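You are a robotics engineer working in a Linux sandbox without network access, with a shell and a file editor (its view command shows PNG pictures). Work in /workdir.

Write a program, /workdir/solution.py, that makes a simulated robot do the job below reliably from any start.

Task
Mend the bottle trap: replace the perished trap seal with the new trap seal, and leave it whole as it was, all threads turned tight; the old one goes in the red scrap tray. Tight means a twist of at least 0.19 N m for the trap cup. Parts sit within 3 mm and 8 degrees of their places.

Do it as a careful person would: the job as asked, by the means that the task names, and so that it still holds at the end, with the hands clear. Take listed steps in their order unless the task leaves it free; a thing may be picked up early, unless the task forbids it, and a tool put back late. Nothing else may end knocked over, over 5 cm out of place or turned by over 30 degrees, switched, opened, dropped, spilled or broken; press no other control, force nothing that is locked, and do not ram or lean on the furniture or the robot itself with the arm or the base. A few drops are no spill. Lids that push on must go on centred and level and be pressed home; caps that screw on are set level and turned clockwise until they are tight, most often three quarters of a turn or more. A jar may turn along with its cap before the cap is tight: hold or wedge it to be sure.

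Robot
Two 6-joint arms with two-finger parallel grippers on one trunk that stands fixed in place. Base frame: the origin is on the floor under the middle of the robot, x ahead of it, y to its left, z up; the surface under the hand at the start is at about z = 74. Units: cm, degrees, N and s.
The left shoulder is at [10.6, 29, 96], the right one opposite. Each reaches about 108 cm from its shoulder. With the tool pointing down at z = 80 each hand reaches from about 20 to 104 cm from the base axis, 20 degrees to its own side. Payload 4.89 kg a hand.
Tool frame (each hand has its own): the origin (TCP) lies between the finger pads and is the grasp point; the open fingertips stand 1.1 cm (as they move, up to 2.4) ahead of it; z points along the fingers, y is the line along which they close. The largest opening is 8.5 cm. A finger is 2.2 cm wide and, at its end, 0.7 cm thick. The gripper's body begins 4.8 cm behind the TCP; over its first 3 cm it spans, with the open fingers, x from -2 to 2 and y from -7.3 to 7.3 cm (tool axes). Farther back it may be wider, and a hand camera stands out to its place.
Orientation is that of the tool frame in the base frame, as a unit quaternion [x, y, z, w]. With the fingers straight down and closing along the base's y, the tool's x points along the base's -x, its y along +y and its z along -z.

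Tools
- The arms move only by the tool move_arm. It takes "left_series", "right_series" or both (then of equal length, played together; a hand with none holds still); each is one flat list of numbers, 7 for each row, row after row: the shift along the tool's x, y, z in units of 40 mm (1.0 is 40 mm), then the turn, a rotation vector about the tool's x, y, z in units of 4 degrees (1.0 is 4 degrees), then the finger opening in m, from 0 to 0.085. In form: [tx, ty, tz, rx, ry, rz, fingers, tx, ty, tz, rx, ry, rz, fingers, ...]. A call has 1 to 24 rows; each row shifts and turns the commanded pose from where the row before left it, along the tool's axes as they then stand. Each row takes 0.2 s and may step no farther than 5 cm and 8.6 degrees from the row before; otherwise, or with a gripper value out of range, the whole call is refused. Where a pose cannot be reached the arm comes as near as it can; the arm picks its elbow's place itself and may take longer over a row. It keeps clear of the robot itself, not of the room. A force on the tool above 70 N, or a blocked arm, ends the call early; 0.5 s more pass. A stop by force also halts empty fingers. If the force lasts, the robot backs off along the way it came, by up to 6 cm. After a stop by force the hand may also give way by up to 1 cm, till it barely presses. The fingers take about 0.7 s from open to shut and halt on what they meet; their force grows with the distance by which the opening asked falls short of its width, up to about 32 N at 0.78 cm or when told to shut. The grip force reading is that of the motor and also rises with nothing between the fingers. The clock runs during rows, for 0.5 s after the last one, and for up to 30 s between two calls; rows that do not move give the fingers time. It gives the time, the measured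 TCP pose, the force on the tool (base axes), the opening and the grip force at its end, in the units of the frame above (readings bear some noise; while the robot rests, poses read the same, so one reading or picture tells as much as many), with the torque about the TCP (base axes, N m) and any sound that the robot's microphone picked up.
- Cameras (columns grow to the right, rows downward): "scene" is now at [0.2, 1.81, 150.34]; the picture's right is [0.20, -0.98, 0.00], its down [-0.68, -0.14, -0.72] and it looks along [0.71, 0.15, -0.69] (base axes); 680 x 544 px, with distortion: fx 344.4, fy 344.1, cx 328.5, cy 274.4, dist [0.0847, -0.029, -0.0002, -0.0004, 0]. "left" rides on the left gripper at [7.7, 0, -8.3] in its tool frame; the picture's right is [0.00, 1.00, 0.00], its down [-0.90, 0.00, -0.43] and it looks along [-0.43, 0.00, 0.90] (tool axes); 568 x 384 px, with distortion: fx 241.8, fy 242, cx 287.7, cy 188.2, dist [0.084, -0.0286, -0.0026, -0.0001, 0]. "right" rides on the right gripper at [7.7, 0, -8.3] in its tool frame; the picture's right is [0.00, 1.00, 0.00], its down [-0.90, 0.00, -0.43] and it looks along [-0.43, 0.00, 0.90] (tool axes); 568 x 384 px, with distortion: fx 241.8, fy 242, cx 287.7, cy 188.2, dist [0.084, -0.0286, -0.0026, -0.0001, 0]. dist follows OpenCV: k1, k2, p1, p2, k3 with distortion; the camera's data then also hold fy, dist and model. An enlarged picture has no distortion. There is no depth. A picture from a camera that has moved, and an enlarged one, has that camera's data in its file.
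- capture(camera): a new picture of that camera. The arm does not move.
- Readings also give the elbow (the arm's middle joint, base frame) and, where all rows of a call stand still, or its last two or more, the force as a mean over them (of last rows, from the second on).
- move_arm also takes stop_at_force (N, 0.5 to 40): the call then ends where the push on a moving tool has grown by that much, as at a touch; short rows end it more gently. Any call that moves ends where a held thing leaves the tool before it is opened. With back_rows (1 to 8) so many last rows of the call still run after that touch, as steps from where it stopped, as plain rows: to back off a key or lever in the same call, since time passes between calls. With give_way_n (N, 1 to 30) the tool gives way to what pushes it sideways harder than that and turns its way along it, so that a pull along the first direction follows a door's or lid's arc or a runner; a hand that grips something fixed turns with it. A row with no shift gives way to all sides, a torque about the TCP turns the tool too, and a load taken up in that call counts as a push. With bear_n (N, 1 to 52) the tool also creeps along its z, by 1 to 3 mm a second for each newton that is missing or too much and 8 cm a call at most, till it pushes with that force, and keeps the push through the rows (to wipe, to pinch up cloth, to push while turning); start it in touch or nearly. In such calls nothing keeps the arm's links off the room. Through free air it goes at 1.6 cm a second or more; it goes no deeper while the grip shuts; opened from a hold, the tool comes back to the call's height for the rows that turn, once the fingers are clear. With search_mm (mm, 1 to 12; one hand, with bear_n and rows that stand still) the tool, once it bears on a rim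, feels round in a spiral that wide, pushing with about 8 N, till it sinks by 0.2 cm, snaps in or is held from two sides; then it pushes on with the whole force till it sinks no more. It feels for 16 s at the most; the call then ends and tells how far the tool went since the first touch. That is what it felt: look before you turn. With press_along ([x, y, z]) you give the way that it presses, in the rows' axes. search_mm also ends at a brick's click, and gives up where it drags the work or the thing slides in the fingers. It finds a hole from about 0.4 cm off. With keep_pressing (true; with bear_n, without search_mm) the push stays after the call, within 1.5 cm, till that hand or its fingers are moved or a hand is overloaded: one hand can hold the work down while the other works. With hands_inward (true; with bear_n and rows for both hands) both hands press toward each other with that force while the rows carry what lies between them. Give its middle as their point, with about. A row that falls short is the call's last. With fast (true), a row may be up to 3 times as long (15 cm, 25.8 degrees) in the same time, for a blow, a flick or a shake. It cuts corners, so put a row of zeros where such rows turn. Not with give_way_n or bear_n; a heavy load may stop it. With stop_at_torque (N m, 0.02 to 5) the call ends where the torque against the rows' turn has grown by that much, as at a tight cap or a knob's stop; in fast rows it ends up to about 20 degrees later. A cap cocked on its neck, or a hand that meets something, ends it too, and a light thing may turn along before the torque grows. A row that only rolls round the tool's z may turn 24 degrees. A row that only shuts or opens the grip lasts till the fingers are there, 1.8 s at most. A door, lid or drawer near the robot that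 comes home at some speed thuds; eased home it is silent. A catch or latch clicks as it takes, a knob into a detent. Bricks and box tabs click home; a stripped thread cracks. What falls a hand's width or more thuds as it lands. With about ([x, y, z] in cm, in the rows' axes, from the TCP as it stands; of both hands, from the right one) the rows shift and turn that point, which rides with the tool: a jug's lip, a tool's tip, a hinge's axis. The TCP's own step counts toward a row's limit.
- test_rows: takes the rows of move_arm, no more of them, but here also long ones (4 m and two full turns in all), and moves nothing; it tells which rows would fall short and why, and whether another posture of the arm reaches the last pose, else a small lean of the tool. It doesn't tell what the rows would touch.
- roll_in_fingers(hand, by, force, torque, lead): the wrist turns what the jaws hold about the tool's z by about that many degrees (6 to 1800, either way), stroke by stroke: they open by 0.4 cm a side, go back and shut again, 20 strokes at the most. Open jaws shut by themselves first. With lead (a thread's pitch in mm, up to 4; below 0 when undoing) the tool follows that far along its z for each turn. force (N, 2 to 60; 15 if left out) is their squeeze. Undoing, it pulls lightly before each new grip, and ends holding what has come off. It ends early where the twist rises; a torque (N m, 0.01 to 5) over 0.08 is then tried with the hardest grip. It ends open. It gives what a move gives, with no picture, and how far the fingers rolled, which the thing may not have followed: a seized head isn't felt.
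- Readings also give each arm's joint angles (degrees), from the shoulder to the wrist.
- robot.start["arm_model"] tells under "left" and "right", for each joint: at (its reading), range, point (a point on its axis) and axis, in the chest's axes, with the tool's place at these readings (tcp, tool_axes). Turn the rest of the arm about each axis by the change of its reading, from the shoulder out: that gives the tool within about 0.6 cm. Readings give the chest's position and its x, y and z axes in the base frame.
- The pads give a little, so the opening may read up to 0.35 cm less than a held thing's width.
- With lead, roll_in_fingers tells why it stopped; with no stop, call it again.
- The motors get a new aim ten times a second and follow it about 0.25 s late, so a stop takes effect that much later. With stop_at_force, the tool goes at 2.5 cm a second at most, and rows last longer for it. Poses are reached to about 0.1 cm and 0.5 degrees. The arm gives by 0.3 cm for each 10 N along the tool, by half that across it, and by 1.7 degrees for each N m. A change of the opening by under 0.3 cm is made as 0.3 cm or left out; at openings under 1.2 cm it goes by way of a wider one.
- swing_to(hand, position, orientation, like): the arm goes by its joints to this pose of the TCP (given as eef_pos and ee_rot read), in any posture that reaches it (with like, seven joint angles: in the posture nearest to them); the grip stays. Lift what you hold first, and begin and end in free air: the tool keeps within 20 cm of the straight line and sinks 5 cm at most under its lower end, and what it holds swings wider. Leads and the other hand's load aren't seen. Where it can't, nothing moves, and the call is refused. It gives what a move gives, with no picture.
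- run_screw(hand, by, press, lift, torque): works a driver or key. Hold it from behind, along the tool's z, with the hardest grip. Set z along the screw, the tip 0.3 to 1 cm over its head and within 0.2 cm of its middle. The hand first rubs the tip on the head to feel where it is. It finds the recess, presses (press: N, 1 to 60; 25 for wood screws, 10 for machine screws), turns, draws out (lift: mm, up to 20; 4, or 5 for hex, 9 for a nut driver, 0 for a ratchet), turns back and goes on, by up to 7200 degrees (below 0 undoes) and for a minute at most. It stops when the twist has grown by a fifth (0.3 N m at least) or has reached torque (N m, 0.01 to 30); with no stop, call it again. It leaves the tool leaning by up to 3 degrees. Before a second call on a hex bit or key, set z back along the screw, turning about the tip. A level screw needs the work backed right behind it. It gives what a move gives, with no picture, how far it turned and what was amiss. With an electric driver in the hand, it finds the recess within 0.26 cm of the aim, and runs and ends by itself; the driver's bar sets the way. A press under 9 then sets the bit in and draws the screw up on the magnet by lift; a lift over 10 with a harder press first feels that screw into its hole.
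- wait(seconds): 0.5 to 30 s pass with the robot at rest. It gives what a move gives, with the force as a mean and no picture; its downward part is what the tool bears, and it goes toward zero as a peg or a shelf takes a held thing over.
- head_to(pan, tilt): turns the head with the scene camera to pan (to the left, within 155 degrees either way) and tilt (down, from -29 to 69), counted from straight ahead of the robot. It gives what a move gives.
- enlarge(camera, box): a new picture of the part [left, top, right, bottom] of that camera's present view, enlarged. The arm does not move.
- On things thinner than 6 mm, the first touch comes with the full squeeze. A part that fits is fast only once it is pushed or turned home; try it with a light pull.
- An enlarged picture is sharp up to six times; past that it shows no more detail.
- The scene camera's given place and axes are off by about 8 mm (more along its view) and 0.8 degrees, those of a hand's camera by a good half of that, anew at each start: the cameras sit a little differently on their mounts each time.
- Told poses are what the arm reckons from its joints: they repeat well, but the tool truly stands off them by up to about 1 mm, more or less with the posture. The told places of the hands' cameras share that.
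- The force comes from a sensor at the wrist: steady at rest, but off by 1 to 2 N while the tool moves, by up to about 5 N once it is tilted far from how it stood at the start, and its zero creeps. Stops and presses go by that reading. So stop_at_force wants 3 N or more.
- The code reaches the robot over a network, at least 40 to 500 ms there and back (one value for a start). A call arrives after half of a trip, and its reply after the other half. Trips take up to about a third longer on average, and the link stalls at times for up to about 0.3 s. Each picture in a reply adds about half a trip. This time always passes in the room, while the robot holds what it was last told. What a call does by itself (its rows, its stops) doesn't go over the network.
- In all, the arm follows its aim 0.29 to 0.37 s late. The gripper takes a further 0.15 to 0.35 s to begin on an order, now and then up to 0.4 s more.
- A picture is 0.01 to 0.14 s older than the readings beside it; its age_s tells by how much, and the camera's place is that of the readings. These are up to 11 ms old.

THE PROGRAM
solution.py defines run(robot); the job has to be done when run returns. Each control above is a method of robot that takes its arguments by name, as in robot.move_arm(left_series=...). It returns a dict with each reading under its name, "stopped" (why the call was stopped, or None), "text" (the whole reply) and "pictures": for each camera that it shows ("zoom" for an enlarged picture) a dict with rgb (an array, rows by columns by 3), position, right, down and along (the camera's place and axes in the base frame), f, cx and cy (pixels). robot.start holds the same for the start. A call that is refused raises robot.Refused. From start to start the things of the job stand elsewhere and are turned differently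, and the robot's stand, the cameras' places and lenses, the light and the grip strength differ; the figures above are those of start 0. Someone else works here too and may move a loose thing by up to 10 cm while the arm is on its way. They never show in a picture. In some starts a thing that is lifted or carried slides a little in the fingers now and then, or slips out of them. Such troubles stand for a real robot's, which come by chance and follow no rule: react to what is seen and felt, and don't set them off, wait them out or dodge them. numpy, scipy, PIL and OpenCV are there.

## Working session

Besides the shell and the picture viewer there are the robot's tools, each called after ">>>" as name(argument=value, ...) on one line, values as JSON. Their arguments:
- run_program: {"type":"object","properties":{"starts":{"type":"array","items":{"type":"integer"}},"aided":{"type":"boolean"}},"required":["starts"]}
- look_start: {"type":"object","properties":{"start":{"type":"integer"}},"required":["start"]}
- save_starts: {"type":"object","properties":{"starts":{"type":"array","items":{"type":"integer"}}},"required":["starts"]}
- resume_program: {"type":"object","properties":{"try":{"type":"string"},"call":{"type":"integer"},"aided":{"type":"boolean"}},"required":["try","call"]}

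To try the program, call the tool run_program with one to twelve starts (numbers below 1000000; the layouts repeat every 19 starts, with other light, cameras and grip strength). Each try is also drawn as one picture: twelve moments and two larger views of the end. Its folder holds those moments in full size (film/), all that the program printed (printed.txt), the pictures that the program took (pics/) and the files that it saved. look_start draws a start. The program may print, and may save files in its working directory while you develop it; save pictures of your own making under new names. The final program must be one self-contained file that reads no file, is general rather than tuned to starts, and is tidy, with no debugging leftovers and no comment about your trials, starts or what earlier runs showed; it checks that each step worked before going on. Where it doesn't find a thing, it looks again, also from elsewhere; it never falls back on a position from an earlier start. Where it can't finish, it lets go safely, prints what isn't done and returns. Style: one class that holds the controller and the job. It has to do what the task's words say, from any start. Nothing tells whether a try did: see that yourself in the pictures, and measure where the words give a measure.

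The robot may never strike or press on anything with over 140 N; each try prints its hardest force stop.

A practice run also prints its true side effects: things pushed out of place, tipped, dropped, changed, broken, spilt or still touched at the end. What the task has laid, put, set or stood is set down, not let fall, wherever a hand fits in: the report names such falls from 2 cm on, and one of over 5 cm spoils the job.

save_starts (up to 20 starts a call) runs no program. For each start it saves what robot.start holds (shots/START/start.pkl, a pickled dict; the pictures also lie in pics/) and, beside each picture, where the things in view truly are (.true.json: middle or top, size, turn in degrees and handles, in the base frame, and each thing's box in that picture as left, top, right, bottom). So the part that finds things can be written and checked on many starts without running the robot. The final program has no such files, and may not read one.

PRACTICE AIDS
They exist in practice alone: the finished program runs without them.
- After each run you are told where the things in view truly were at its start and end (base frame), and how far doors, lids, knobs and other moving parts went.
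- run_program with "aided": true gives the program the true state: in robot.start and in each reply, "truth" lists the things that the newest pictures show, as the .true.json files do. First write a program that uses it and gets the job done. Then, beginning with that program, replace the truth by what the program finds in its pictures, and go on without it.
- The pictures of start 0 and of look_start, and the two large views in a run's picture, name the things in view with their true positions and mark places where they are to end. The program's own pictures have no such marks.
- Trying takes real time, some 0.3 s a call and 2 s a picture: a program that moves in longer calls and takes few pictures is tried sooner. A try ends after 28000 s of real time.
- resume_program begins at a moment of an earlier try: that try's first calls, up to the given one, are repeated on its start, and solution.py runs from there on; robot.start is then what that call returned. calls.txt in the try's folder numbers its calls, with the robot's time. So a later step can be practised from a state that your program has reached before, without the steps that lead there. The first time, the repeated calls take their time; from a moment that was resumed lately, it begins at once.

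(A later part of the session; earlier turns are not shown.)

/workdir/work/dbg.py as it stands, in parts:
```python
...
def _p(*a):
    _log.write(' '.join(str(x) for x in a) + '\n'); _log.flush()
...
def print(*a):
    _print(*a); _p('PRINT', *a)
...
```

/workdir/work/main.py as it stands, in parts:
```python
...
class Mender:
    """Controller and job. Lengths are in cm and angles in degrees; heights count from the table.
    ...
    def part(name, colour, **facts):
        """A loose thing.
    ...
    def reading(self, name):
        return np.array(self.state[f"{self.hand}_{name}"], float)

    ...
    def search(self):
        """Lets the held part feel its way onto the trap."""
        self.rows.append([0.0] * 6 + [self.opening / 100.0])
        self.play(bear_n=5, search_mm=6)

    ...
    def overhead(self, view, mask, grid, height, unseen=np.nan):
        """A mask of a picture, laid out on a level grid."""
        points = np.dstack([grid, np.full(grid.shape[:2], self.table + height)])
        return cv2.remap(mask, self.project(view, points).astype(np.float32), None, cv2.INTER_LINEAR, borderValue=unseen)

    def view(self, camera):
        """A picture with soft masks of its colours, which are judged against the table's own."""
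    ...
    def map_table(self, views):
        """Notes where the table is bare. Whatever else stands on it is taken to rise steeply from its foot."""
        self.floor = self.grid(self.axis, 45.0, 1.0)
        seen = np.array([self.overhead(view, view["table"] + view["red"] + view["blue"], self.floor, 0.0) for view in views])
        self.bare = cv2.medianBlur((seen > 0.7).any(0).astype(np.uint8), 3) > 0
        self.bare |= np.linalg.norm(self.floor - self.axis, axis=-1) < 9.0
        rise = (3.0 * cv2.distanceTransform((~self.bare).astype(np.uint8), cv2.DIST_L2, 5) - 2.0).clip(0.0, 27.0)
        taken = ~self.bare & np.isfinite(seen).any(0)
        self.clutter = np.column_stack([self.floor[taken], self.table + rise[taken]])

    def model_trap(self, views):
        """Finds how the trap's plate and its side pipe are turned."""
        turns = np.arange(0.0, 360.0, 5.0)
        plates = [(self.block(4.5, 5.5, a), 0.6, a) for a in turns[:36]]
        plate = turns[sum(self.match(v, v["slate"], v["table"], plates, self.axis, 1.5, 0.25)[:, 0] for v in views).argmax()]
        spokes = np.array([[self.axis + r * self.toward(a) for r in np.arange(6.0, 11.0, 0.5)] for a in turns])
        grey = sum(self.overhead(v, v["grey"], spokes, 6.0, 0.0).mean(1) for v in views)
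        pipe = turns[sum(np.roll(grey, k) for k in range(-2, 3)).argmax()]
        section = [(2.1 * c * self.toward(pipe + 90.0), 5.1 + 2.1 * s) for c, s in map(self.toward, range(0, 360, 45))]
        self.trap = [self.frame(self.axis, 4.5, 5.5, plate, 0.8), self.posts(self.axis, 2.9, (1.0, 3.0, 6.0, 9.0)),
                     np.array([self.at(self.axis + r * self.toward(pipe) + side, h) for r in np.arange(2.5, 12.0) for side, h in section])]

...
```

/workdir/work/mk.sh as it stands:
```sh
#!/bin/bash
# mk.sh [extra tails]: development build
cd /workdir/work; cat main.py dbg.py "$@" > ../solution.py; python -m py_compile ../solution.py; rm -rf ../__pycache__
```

View /workdir/work/t.png

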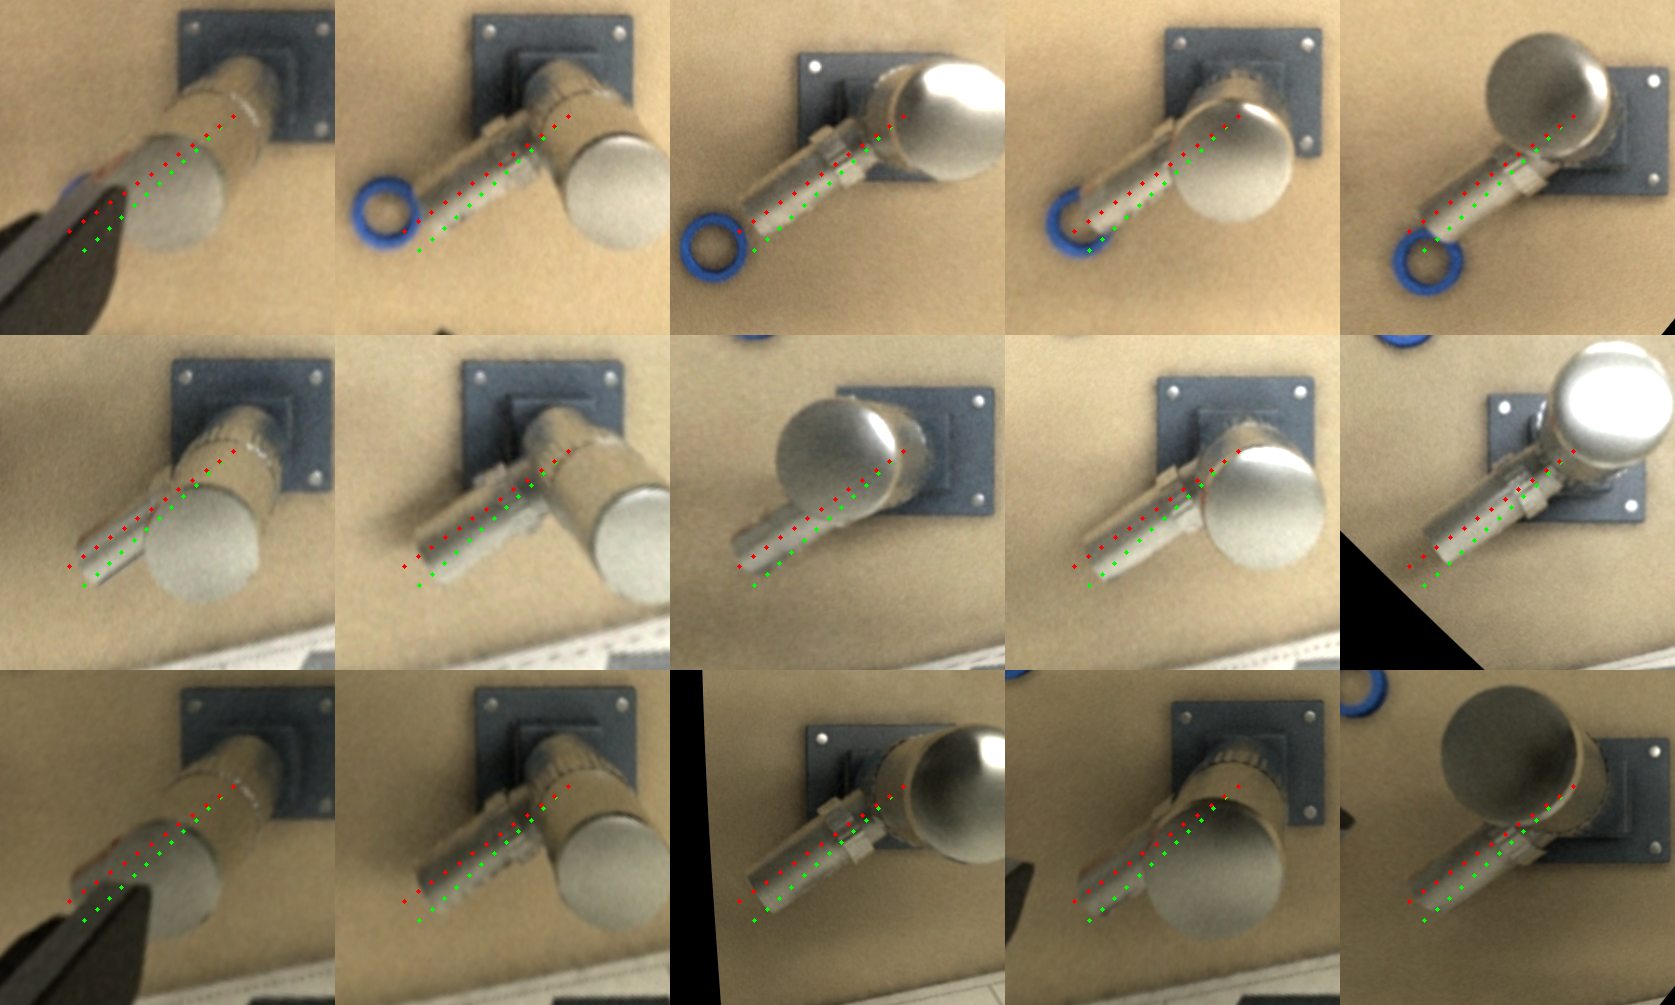

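```bash
cd /workdir/work; python - <<'EOF'
s=open('main.py').read()
def rep(a,b):
    global s
    assert s.count(a)==1,(a,s.count(a)); s=s.replace(a,b)
rep('''        seen = np.array([self.overhead(view, view["table"] + view["red"] + view["blue"], self.floor, 0.0) for view in views])''',
'''        masks = [view["table"] * (view["light"] > -0.45) + view["red"] + view["blue"] for view in views]
        seen = np.array([self.overhead(view, mask, self.floor, 0.0) for view, mask in zip(views, masks)])''')
rep('spokes, 6.0, 0.0)','spokes, 5.6, 0.0)')
open('main.py','w').write(s)
EOF
cat >> dbg.py <<'EOF'
_truth = {}
def _grab(self):
    for t in self.robot.capture(camera=self.hand).get('truth', []):
        _truth[t['name']] = t
_view = Mender.view
def _view2(self, camera):
    robot = self.robot
    class R:
        def capture(_, camera):
            r = robot.capture(camera=camera)
            for t in r.get('truth', []): _truth[t['name']] = t
            return r
    self.robot = R()
    try: return _view(self, camera)
    finally: self.robot = robot
Mender.view = _view2
_names = {'cup': 'trap cup', 'sieve': 'hair sieve', 'new seal': 'new trap seal', 'old seal': 'perished trap seal', 'scrap tray': 'red scrap tray'}
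def _t(part):
    t = _truth.get(_names[part.name], {})
    return np.array(t.get('centre') or t.get('top') or [np.nan] * 3), t.get('tilt')
def _after(name, fn):
    f = getattr(Mender, name)
    def g(self, *a, **k):
        r = f(self, *a, **k); fn(self, r, *a); return r
    setattr(Mender, name, g)
_after('sight', lambda s, r, p, g: r and _p('   ERR', p.name, p.place - _t(p)[0][:2], 'z', _t(p)[0][2], 'tilt', _t(p)[1]))
def _seat(s, p):
    _truth.pop(_names[p.name], None); _grab(s); _p('   SEAT', p.name, _t(p)[0] - [*s.axis, 74], 'tilt', _t(p)[1])
_after('fit_new_seal', lambda s, r: _seat(s, s.new_seal))
_after('put_on', lambda s, r, p: p is s.sieve and _seat(s, p))
_after('tighten', lambda s, r: _seat(s, s.cup))
_after('fingers', lambda s, r, o: o == 3.7 and _p('   empty', r, s.reading('finger_force')))
EOF
cat > an.py <<'EOF'
import sys,glob,re
keys=sys.argv[2] if len(sys.argv)>2 else 'PRINT|EXC|SEAT|HEARD|Traceback'
for d in sorted(glob.glob(f'/workdir/runs/{int(sys.argv[1]):03d}_*'),key=lambda d:int(d.split('start')[1])):
    print('==',d.split('/')[-1])
    for l in open(d+'/log.txt'):
        if re.search(keys,l): print('  ',l.rstrip()[:170])
EOF
./mk.sh
```

```text
(no output)
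```

>>> run_program(starts=[0,3,4,6,7,8,9,12,14,15,17,18], aided=true)

```text
start 0: the program ran to its end; ended at 342 s after 194 calls; force stops 0; side effects: none; picture: runs/045_start0/film.png
truly, at the start (base frame, cm): new trap seal middle [79.0, 31.2, 74.4], turned 6.0 degrees; trap cup middle [78.5, 20.0, 84.7], turned -90.0 degrees; red scrap tray top [81.5, -7.0, 74.4], turned -90.0 degrees
truly, at the end (base frame, cm): new trap seal middle [78.6, 20.0, 83.2], turned 0.0 degrees; hair sieve middle [66.3, 30.3, 75.9], turned -105.0 degrees; trap cup middle [63.5, 14.4, 77.3], turned -68.0 degrees; perished trap seal middle [81.9, -7.2, 74.8], turned -102.0 degrees; red scrap tray top [81.5, -7.0, 74.4], turned -90.0 degrees; leaflet middle [105.2, 11.5, 87.3], turned -76.0 degrees; scrap tray middle [81.5, -7.0, 75.2], turned -90.0 degrees
Stopped: the new seal is not to be seen. Not done: fit the new seal, put the sieve back, screw the cup on tight.

start 3: the program ran to its end; ended at 346 s after 214 calls; force stops 0; side effects: none; picture: runs/045_start3/film.png
truly, at the start (base frame, cm): new trap seal middle [78.6, -13.7, 74.4], turned 85.0 degrees; trap cup middle [78.5, 0.0, 84.7], turned -90.0 degrees; red scrap tray top [81.5, -27.0, 74.4], turned -90.0 degrees; scrap tray middle [81.5, -27.0, 75.2], turned -90.0 degrees
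truly, at the end (base frame, cm): new trap seal middle [78.5, 0.0, 83.2], turned 90.0 degrees; hair sieve middle [70.6, 14.0, 75.9], turned -79.0 degrees; trap cup middle [63.6, -5.5, 77.3], turned -59.0 degrees; red scrap tray top [81.5, -27.0, 74.4], turned -90.0 degrees
The new seal was not where it had been seen.
Stopped: the new seal is not to be seen. Not done: fit the new seal, put the sieve back, screw the cup on tight.

start 4: the program ran to its end; ended at 334 s after 193 calls; force stops 0; side effects: none; picture: runs/045_start4/film.png
truly, at the start (base frame, cm): new trap seal middle [75.2, -0.1, 74.4], turned 176.0 degrees; trap cup middle [73.5, 15.0, 84.7], turned -90.0 degrees; red scrap tray top [64.7, -5.8, 74.4], turned -86.0 degrees; scrap tray middle [64.7, -5.8, 75.2], turned -86.0 degrees
truly, at the end (base frame, cm): new trap seal middle [73.4, 15.0, 83.2], turned -178.0 degrees; hair sieve middle [88.5, 20.5, 75.9], turned -81.0 degrees; trap cup middle [57.6, 15.1, 77.3], turned -63.0 degrees; perished trap seal middle [64.8, -5.8, 74.8], turned -89.0 degrees; red scrap tray top [64.7, -5.8, 74.4], turned -86.0 degrees; leaflet middle [105.5, 7.6, 87.3], turned -105.0 degrees; scrap tray middle [64.7, -5.8, 75.2], turned -86.0 degrees
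Stopped: the new seal is not to be seen. Not done: fit the new seal, put the sieve back, screw the cup on tight.

start 6: the program ran to its end; ended at 438 s after 210 calls; force stops 0; side effects: none; picture: runs/045_start6/film.png
truly, at the start (base frame, cm): new trap seal middle [62.8, 3.8, 74.4], turned -92.0 degrees; trap cup middle [73.5, 10.0, 84.7], turned -90.0 degrees; red scrap tray top [76.5, -17.0, 74.4], turned -90.0 degrees
truly, at the end (base frame, cm): trap cup middle [73.5, 10.0, 84.8], turned -57.0 degrees; perished trap seal middle [77.0, -17.1, 74.8], turned -91.0 degrees; red scrap tray top [76.5, -17.0, 74.4], turned -90.0 degrees; leaflet middle [107.3, 10.5, 87.3], turned -83.0 degrees; scrap tray middle [76.5, -17.0, 75.2], turned -90.0 degrees
The trap is mended.

start 7: the program ran to its end; ended at 419 s after 226 calls; force stops 0; side effects: none; picture: runs/045_start7/film.png
truly, at the start (base frame, cm): new trap seal middle [48.5, -1.4, 74.4], turned 109.0 degrees; trap cup middle [58.5, 0.0, 84.7], turned -90.0 degrees; red scrap tray top [61.5, -27.0, 74.4], turned -90.0 degrees; scrap tray middle [61.5, -27.0, 75.2], turned -90.0 degrees; leaflet middle [81.4, -13.5, 87.3], turned -96.0 degrees
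truly, at the end (base frame, cm): new trap seal middle [58.5, 0.0, 83.2], turned 108.0 degrees; hair sieve middle [43.2, -12.9, 75.9], turned -77.0 degrees; trap cup middle [55.7, 15.9, 77.3], turned -81.0 degrees; perished trap seal middle [61.4, -27.0, 74.8], turned 120.0 degrees; red scrap tray top [61.5, -27.0, 74.4], turned -90.0 degrees; leaflet middle [81.4, -13.5, 87.3], turned -96.0 degrees
The old seal is not in the tray yet.
Stopped: the new seal is not to be seen. Not done: fit the new seal, put the sieve back, screw the cup on tight.

start 8: the program ran to its end; ended at 451 s after 206 calls; force stops 0; side effects: none; picture: runs/045_start8/film.png
truly, at the start (base frame, cm): new trap seal middle [59.8, 26.9, 74.4], turned -28.0 degrees; trap cup middle [63.5, 15.0, 84.7], turned -90.0 degrees; red scrap tray top [66.5, -12.0, 74.4], turned -90.0 degrees; scrap tray middle [66.5, -12.0, 75.2], turned -90.0 degrees
truly, at the end (base frame, cm): trap cup middle [63.5, 15.0, 84.8], turned -64.0 degrees; perished trap seal middle [66.5, -12.0, 74.8], turned -92.0 degrees; red scrap tray top [66.5, -12.0, 74.4], turned -90.0 degrees; scrap tray middle [66.5, -12.0, 75.2], turned -90.0 degrees; leaflet middle [96.9, 27.0, 87.3], turned -92.0 degrees
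The trap is mended.

start 9: the program ran to its end; ended at 349 s after 199 calls; force stops 0; side effects: none; picture: runs/045_start9/film.png
truly, at the start (base frame, cm): trap cup middle [78.5, 20.0, 84.7], turned -90.0 degrees; red scrap tray top [84.2, 5.7, 74.4], turned 41.0 degrees
truly, at the end (base frame, cm): new trap seal middle [78.5, 19.9, 83.2], turned 35.0 degrees; hair sieve middle [81.3, 35.8, 75.9], turned -71.0 degrees; trap cup middle [63.4, 14.7, 77.3], turned -65.0 degrees; perished trap seal middle [84.2, 5.6, 74.8], turned -155.0 degrees; red scrap tray top [84.2, 5.7, 74.4], turned 41.0 degrees; scrap tray middle [84.2, 5.7, 75.2], turned 41.0 degrees; leaflet middle [107.7, 17.9, 87.3], turned -101.0 degrees
Stopped: the new seal is not to be seen. Not done: fit the new seal, put the sieve back, screw the cup on tight.

start 12: the program ran to its end; ended at 390 s after 202 calls; force stops 0; side effects: none; picture: runs/045_start12/film.png
truly, at the start (base frame, cm): new trap seal middle [84.2, 4.3, 74.4], turned -89.0 degrees; trap cup middle [73.5, 5.0, 84.7], turned -90.0 degrees; red scrap tray top [76.5, -22.0, 74.4], turned -90.0 degrees
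truly, at the end (base frame, cm): new trap seal middle [73.4, 5.0, 83.2], turned -63.0 degrees; hair sieve middle [61.3, -5.2, 75.9], turned -104.0 degrees; trap cup middle [58.3, 10.7, 77.3], turned -81.0 degrees; red scrap tray top [76.5, -22.0, 74.4], turned -90.0 degrees
Stopped: the new seal is not to be seen. Not done: fit the new seal, put the sieve back, screw the cup on tight.

start 14: the program ran to its end; ended at 455 s after 205 calls; force stops 0; side effects: none; picture: runs/045_start14/film.png
truly, at the start (base frame, cm): new trap seal middle [82.8, 14.3, 74.4], turned 136.0 degrees; trap cup middle [68.5, 20.0, 84.7], turned -90.0 degrees; red scrap tray top [71.5, -7.0, 74.4], turned -90.0 degrees; scrap tray middle [71.5, -7.0, 75.2], turned -90.0 degrees
truly, at the end (base frame, cm): trap cup middle [68.5, 20.0, 84.8], turned -59.0 degrees; perished trap seal middle [71.4, -7.0, 74.8], turned -87.0 degrees; red scrap tray top [71.5, -7.0, 74.4], turned -90.0 degrees; leaflet middle [100.7, 17.6, 87.3], turned -94.0 degrees; scrap tray middle [71.5, -7.0, 75.2], turned -90.0 degrees
The trap is mended.

start 15: the program ran to its end; ended at 334 s after 203 calls; force stops 0; side effects: none; picture: runs/045_start15/film.png
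truly, at the start (base frame, cm): new trap seal middle [64.0, -8.1, 74.4], turned -121.0 degrees; trap cup middle [68.5, 5.0, 84.7], turned -90.0 degrees; red scrap tray top [71.5, -22.0, 74.4], turned -90.0 degrees; scrap tray middle [71.5, -22.0, 75.2], turned -90.0 degrees
truly, at the end (base frame, cm): new trap seal middle [68.5, 5.0, 83.2], turned -104.0 degrees; hair sieve middle [49.7, -1.9, 75.9], turned -100.0 degrees; trap cup middle [53.5, 10.5, 77.3], turned -86.0 degrees; perished trap seal middle [71.7, -22.1, 74.8], turned -97.0 degrees; red scrap tray top [71.5, -22.0, 74.4], turned -90.0 degrees; leaflet middle [97.4, 11.0, 87.3], turned -85.0 degrees
Stopped: the new seal is not to be seen. Not done: fit the new seal, put the sieve back, screw the cup on tight.

start 17: the program ran to its end; ended at 338 s after 186 calls; force stops 0; side effects: none; picture: runs/045_start17/film.png
truly, at the start (base frame, cm): new trap seal middle [63.7, 28.0, 74.4], turned 17.0 degrees; trap cup middle [68.5, 20.0, 84.7], turned -90.0 degrees; red scrap tray top [71.4, 3.1, 74.4], turned 124.0 degrees
truly, at the end (base frame, cm): new trap seal middle [68.5, 20.0, 83.2], turned 20.0 degrees; hair sieve middle [76.5, 33.9, 75.9], turned -100.0 degrees; trap cup middle [53.5, 14.5, 77.3], turned -68.0 degrees; perished trap seal middle [71.5, 3.0, 74.8], turned -51.0 degrees; red scrap tray top [71.4, 3.1, 74.4], turned 124.0 degrees; leaflet middle [96.8, 22.8, 87.3], turned -84.0 degrees; scrap tray middle [71.4, 3.1, 75.2], turned 124.0 degrees
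Stopped: the new seal is not to be seen. Not done: fit the new seal, put the sieve back, screw the cup on tight.

start 18: the program ran to its end; ended at 389 s after 200 calls; force stops 0; side effects: none; picture: runs/045_start18/film.png
truly, at the start (base frame, cm): new trap seal middle [69.3, 2.2, 74.4], turned -106.0 degrees; trap cup middle [73.5, 15.0, 84.7], turned -90.0 degrees; red scrap tray top [76.5, -12.0, 74.4], turned -90.0 degrees; scrap tray middle [76.5, -12.0, 75.2], turned -90.0 degrees
truly, at the end (base frame, cm): new trap seal middle [73.5, 15.0, 83.2], turned -121.0 degrees; hair sieve middle [88.5, 20.5, 75.9], turned -76.0 degrees; trap cup middle [58.5, 9.5, 77.3], turned -68.0 degrees; perished trap seal middle [76.7, -12.1, 74.8], turned -89.0 degrees; red scrap tray top [76.5, -12.0, 74.4], turned -90.0 degrees; leaflet middle [103.8, 6.6, 87.3], turned -107.0 degrees; scrap tray middle [76.5, -12.0, 75.2], turned -90.0 degrees
Stopped: the new seal is not to be seen. Not done: fit the new seal, put the sieve back, screw the cup on tight.
```

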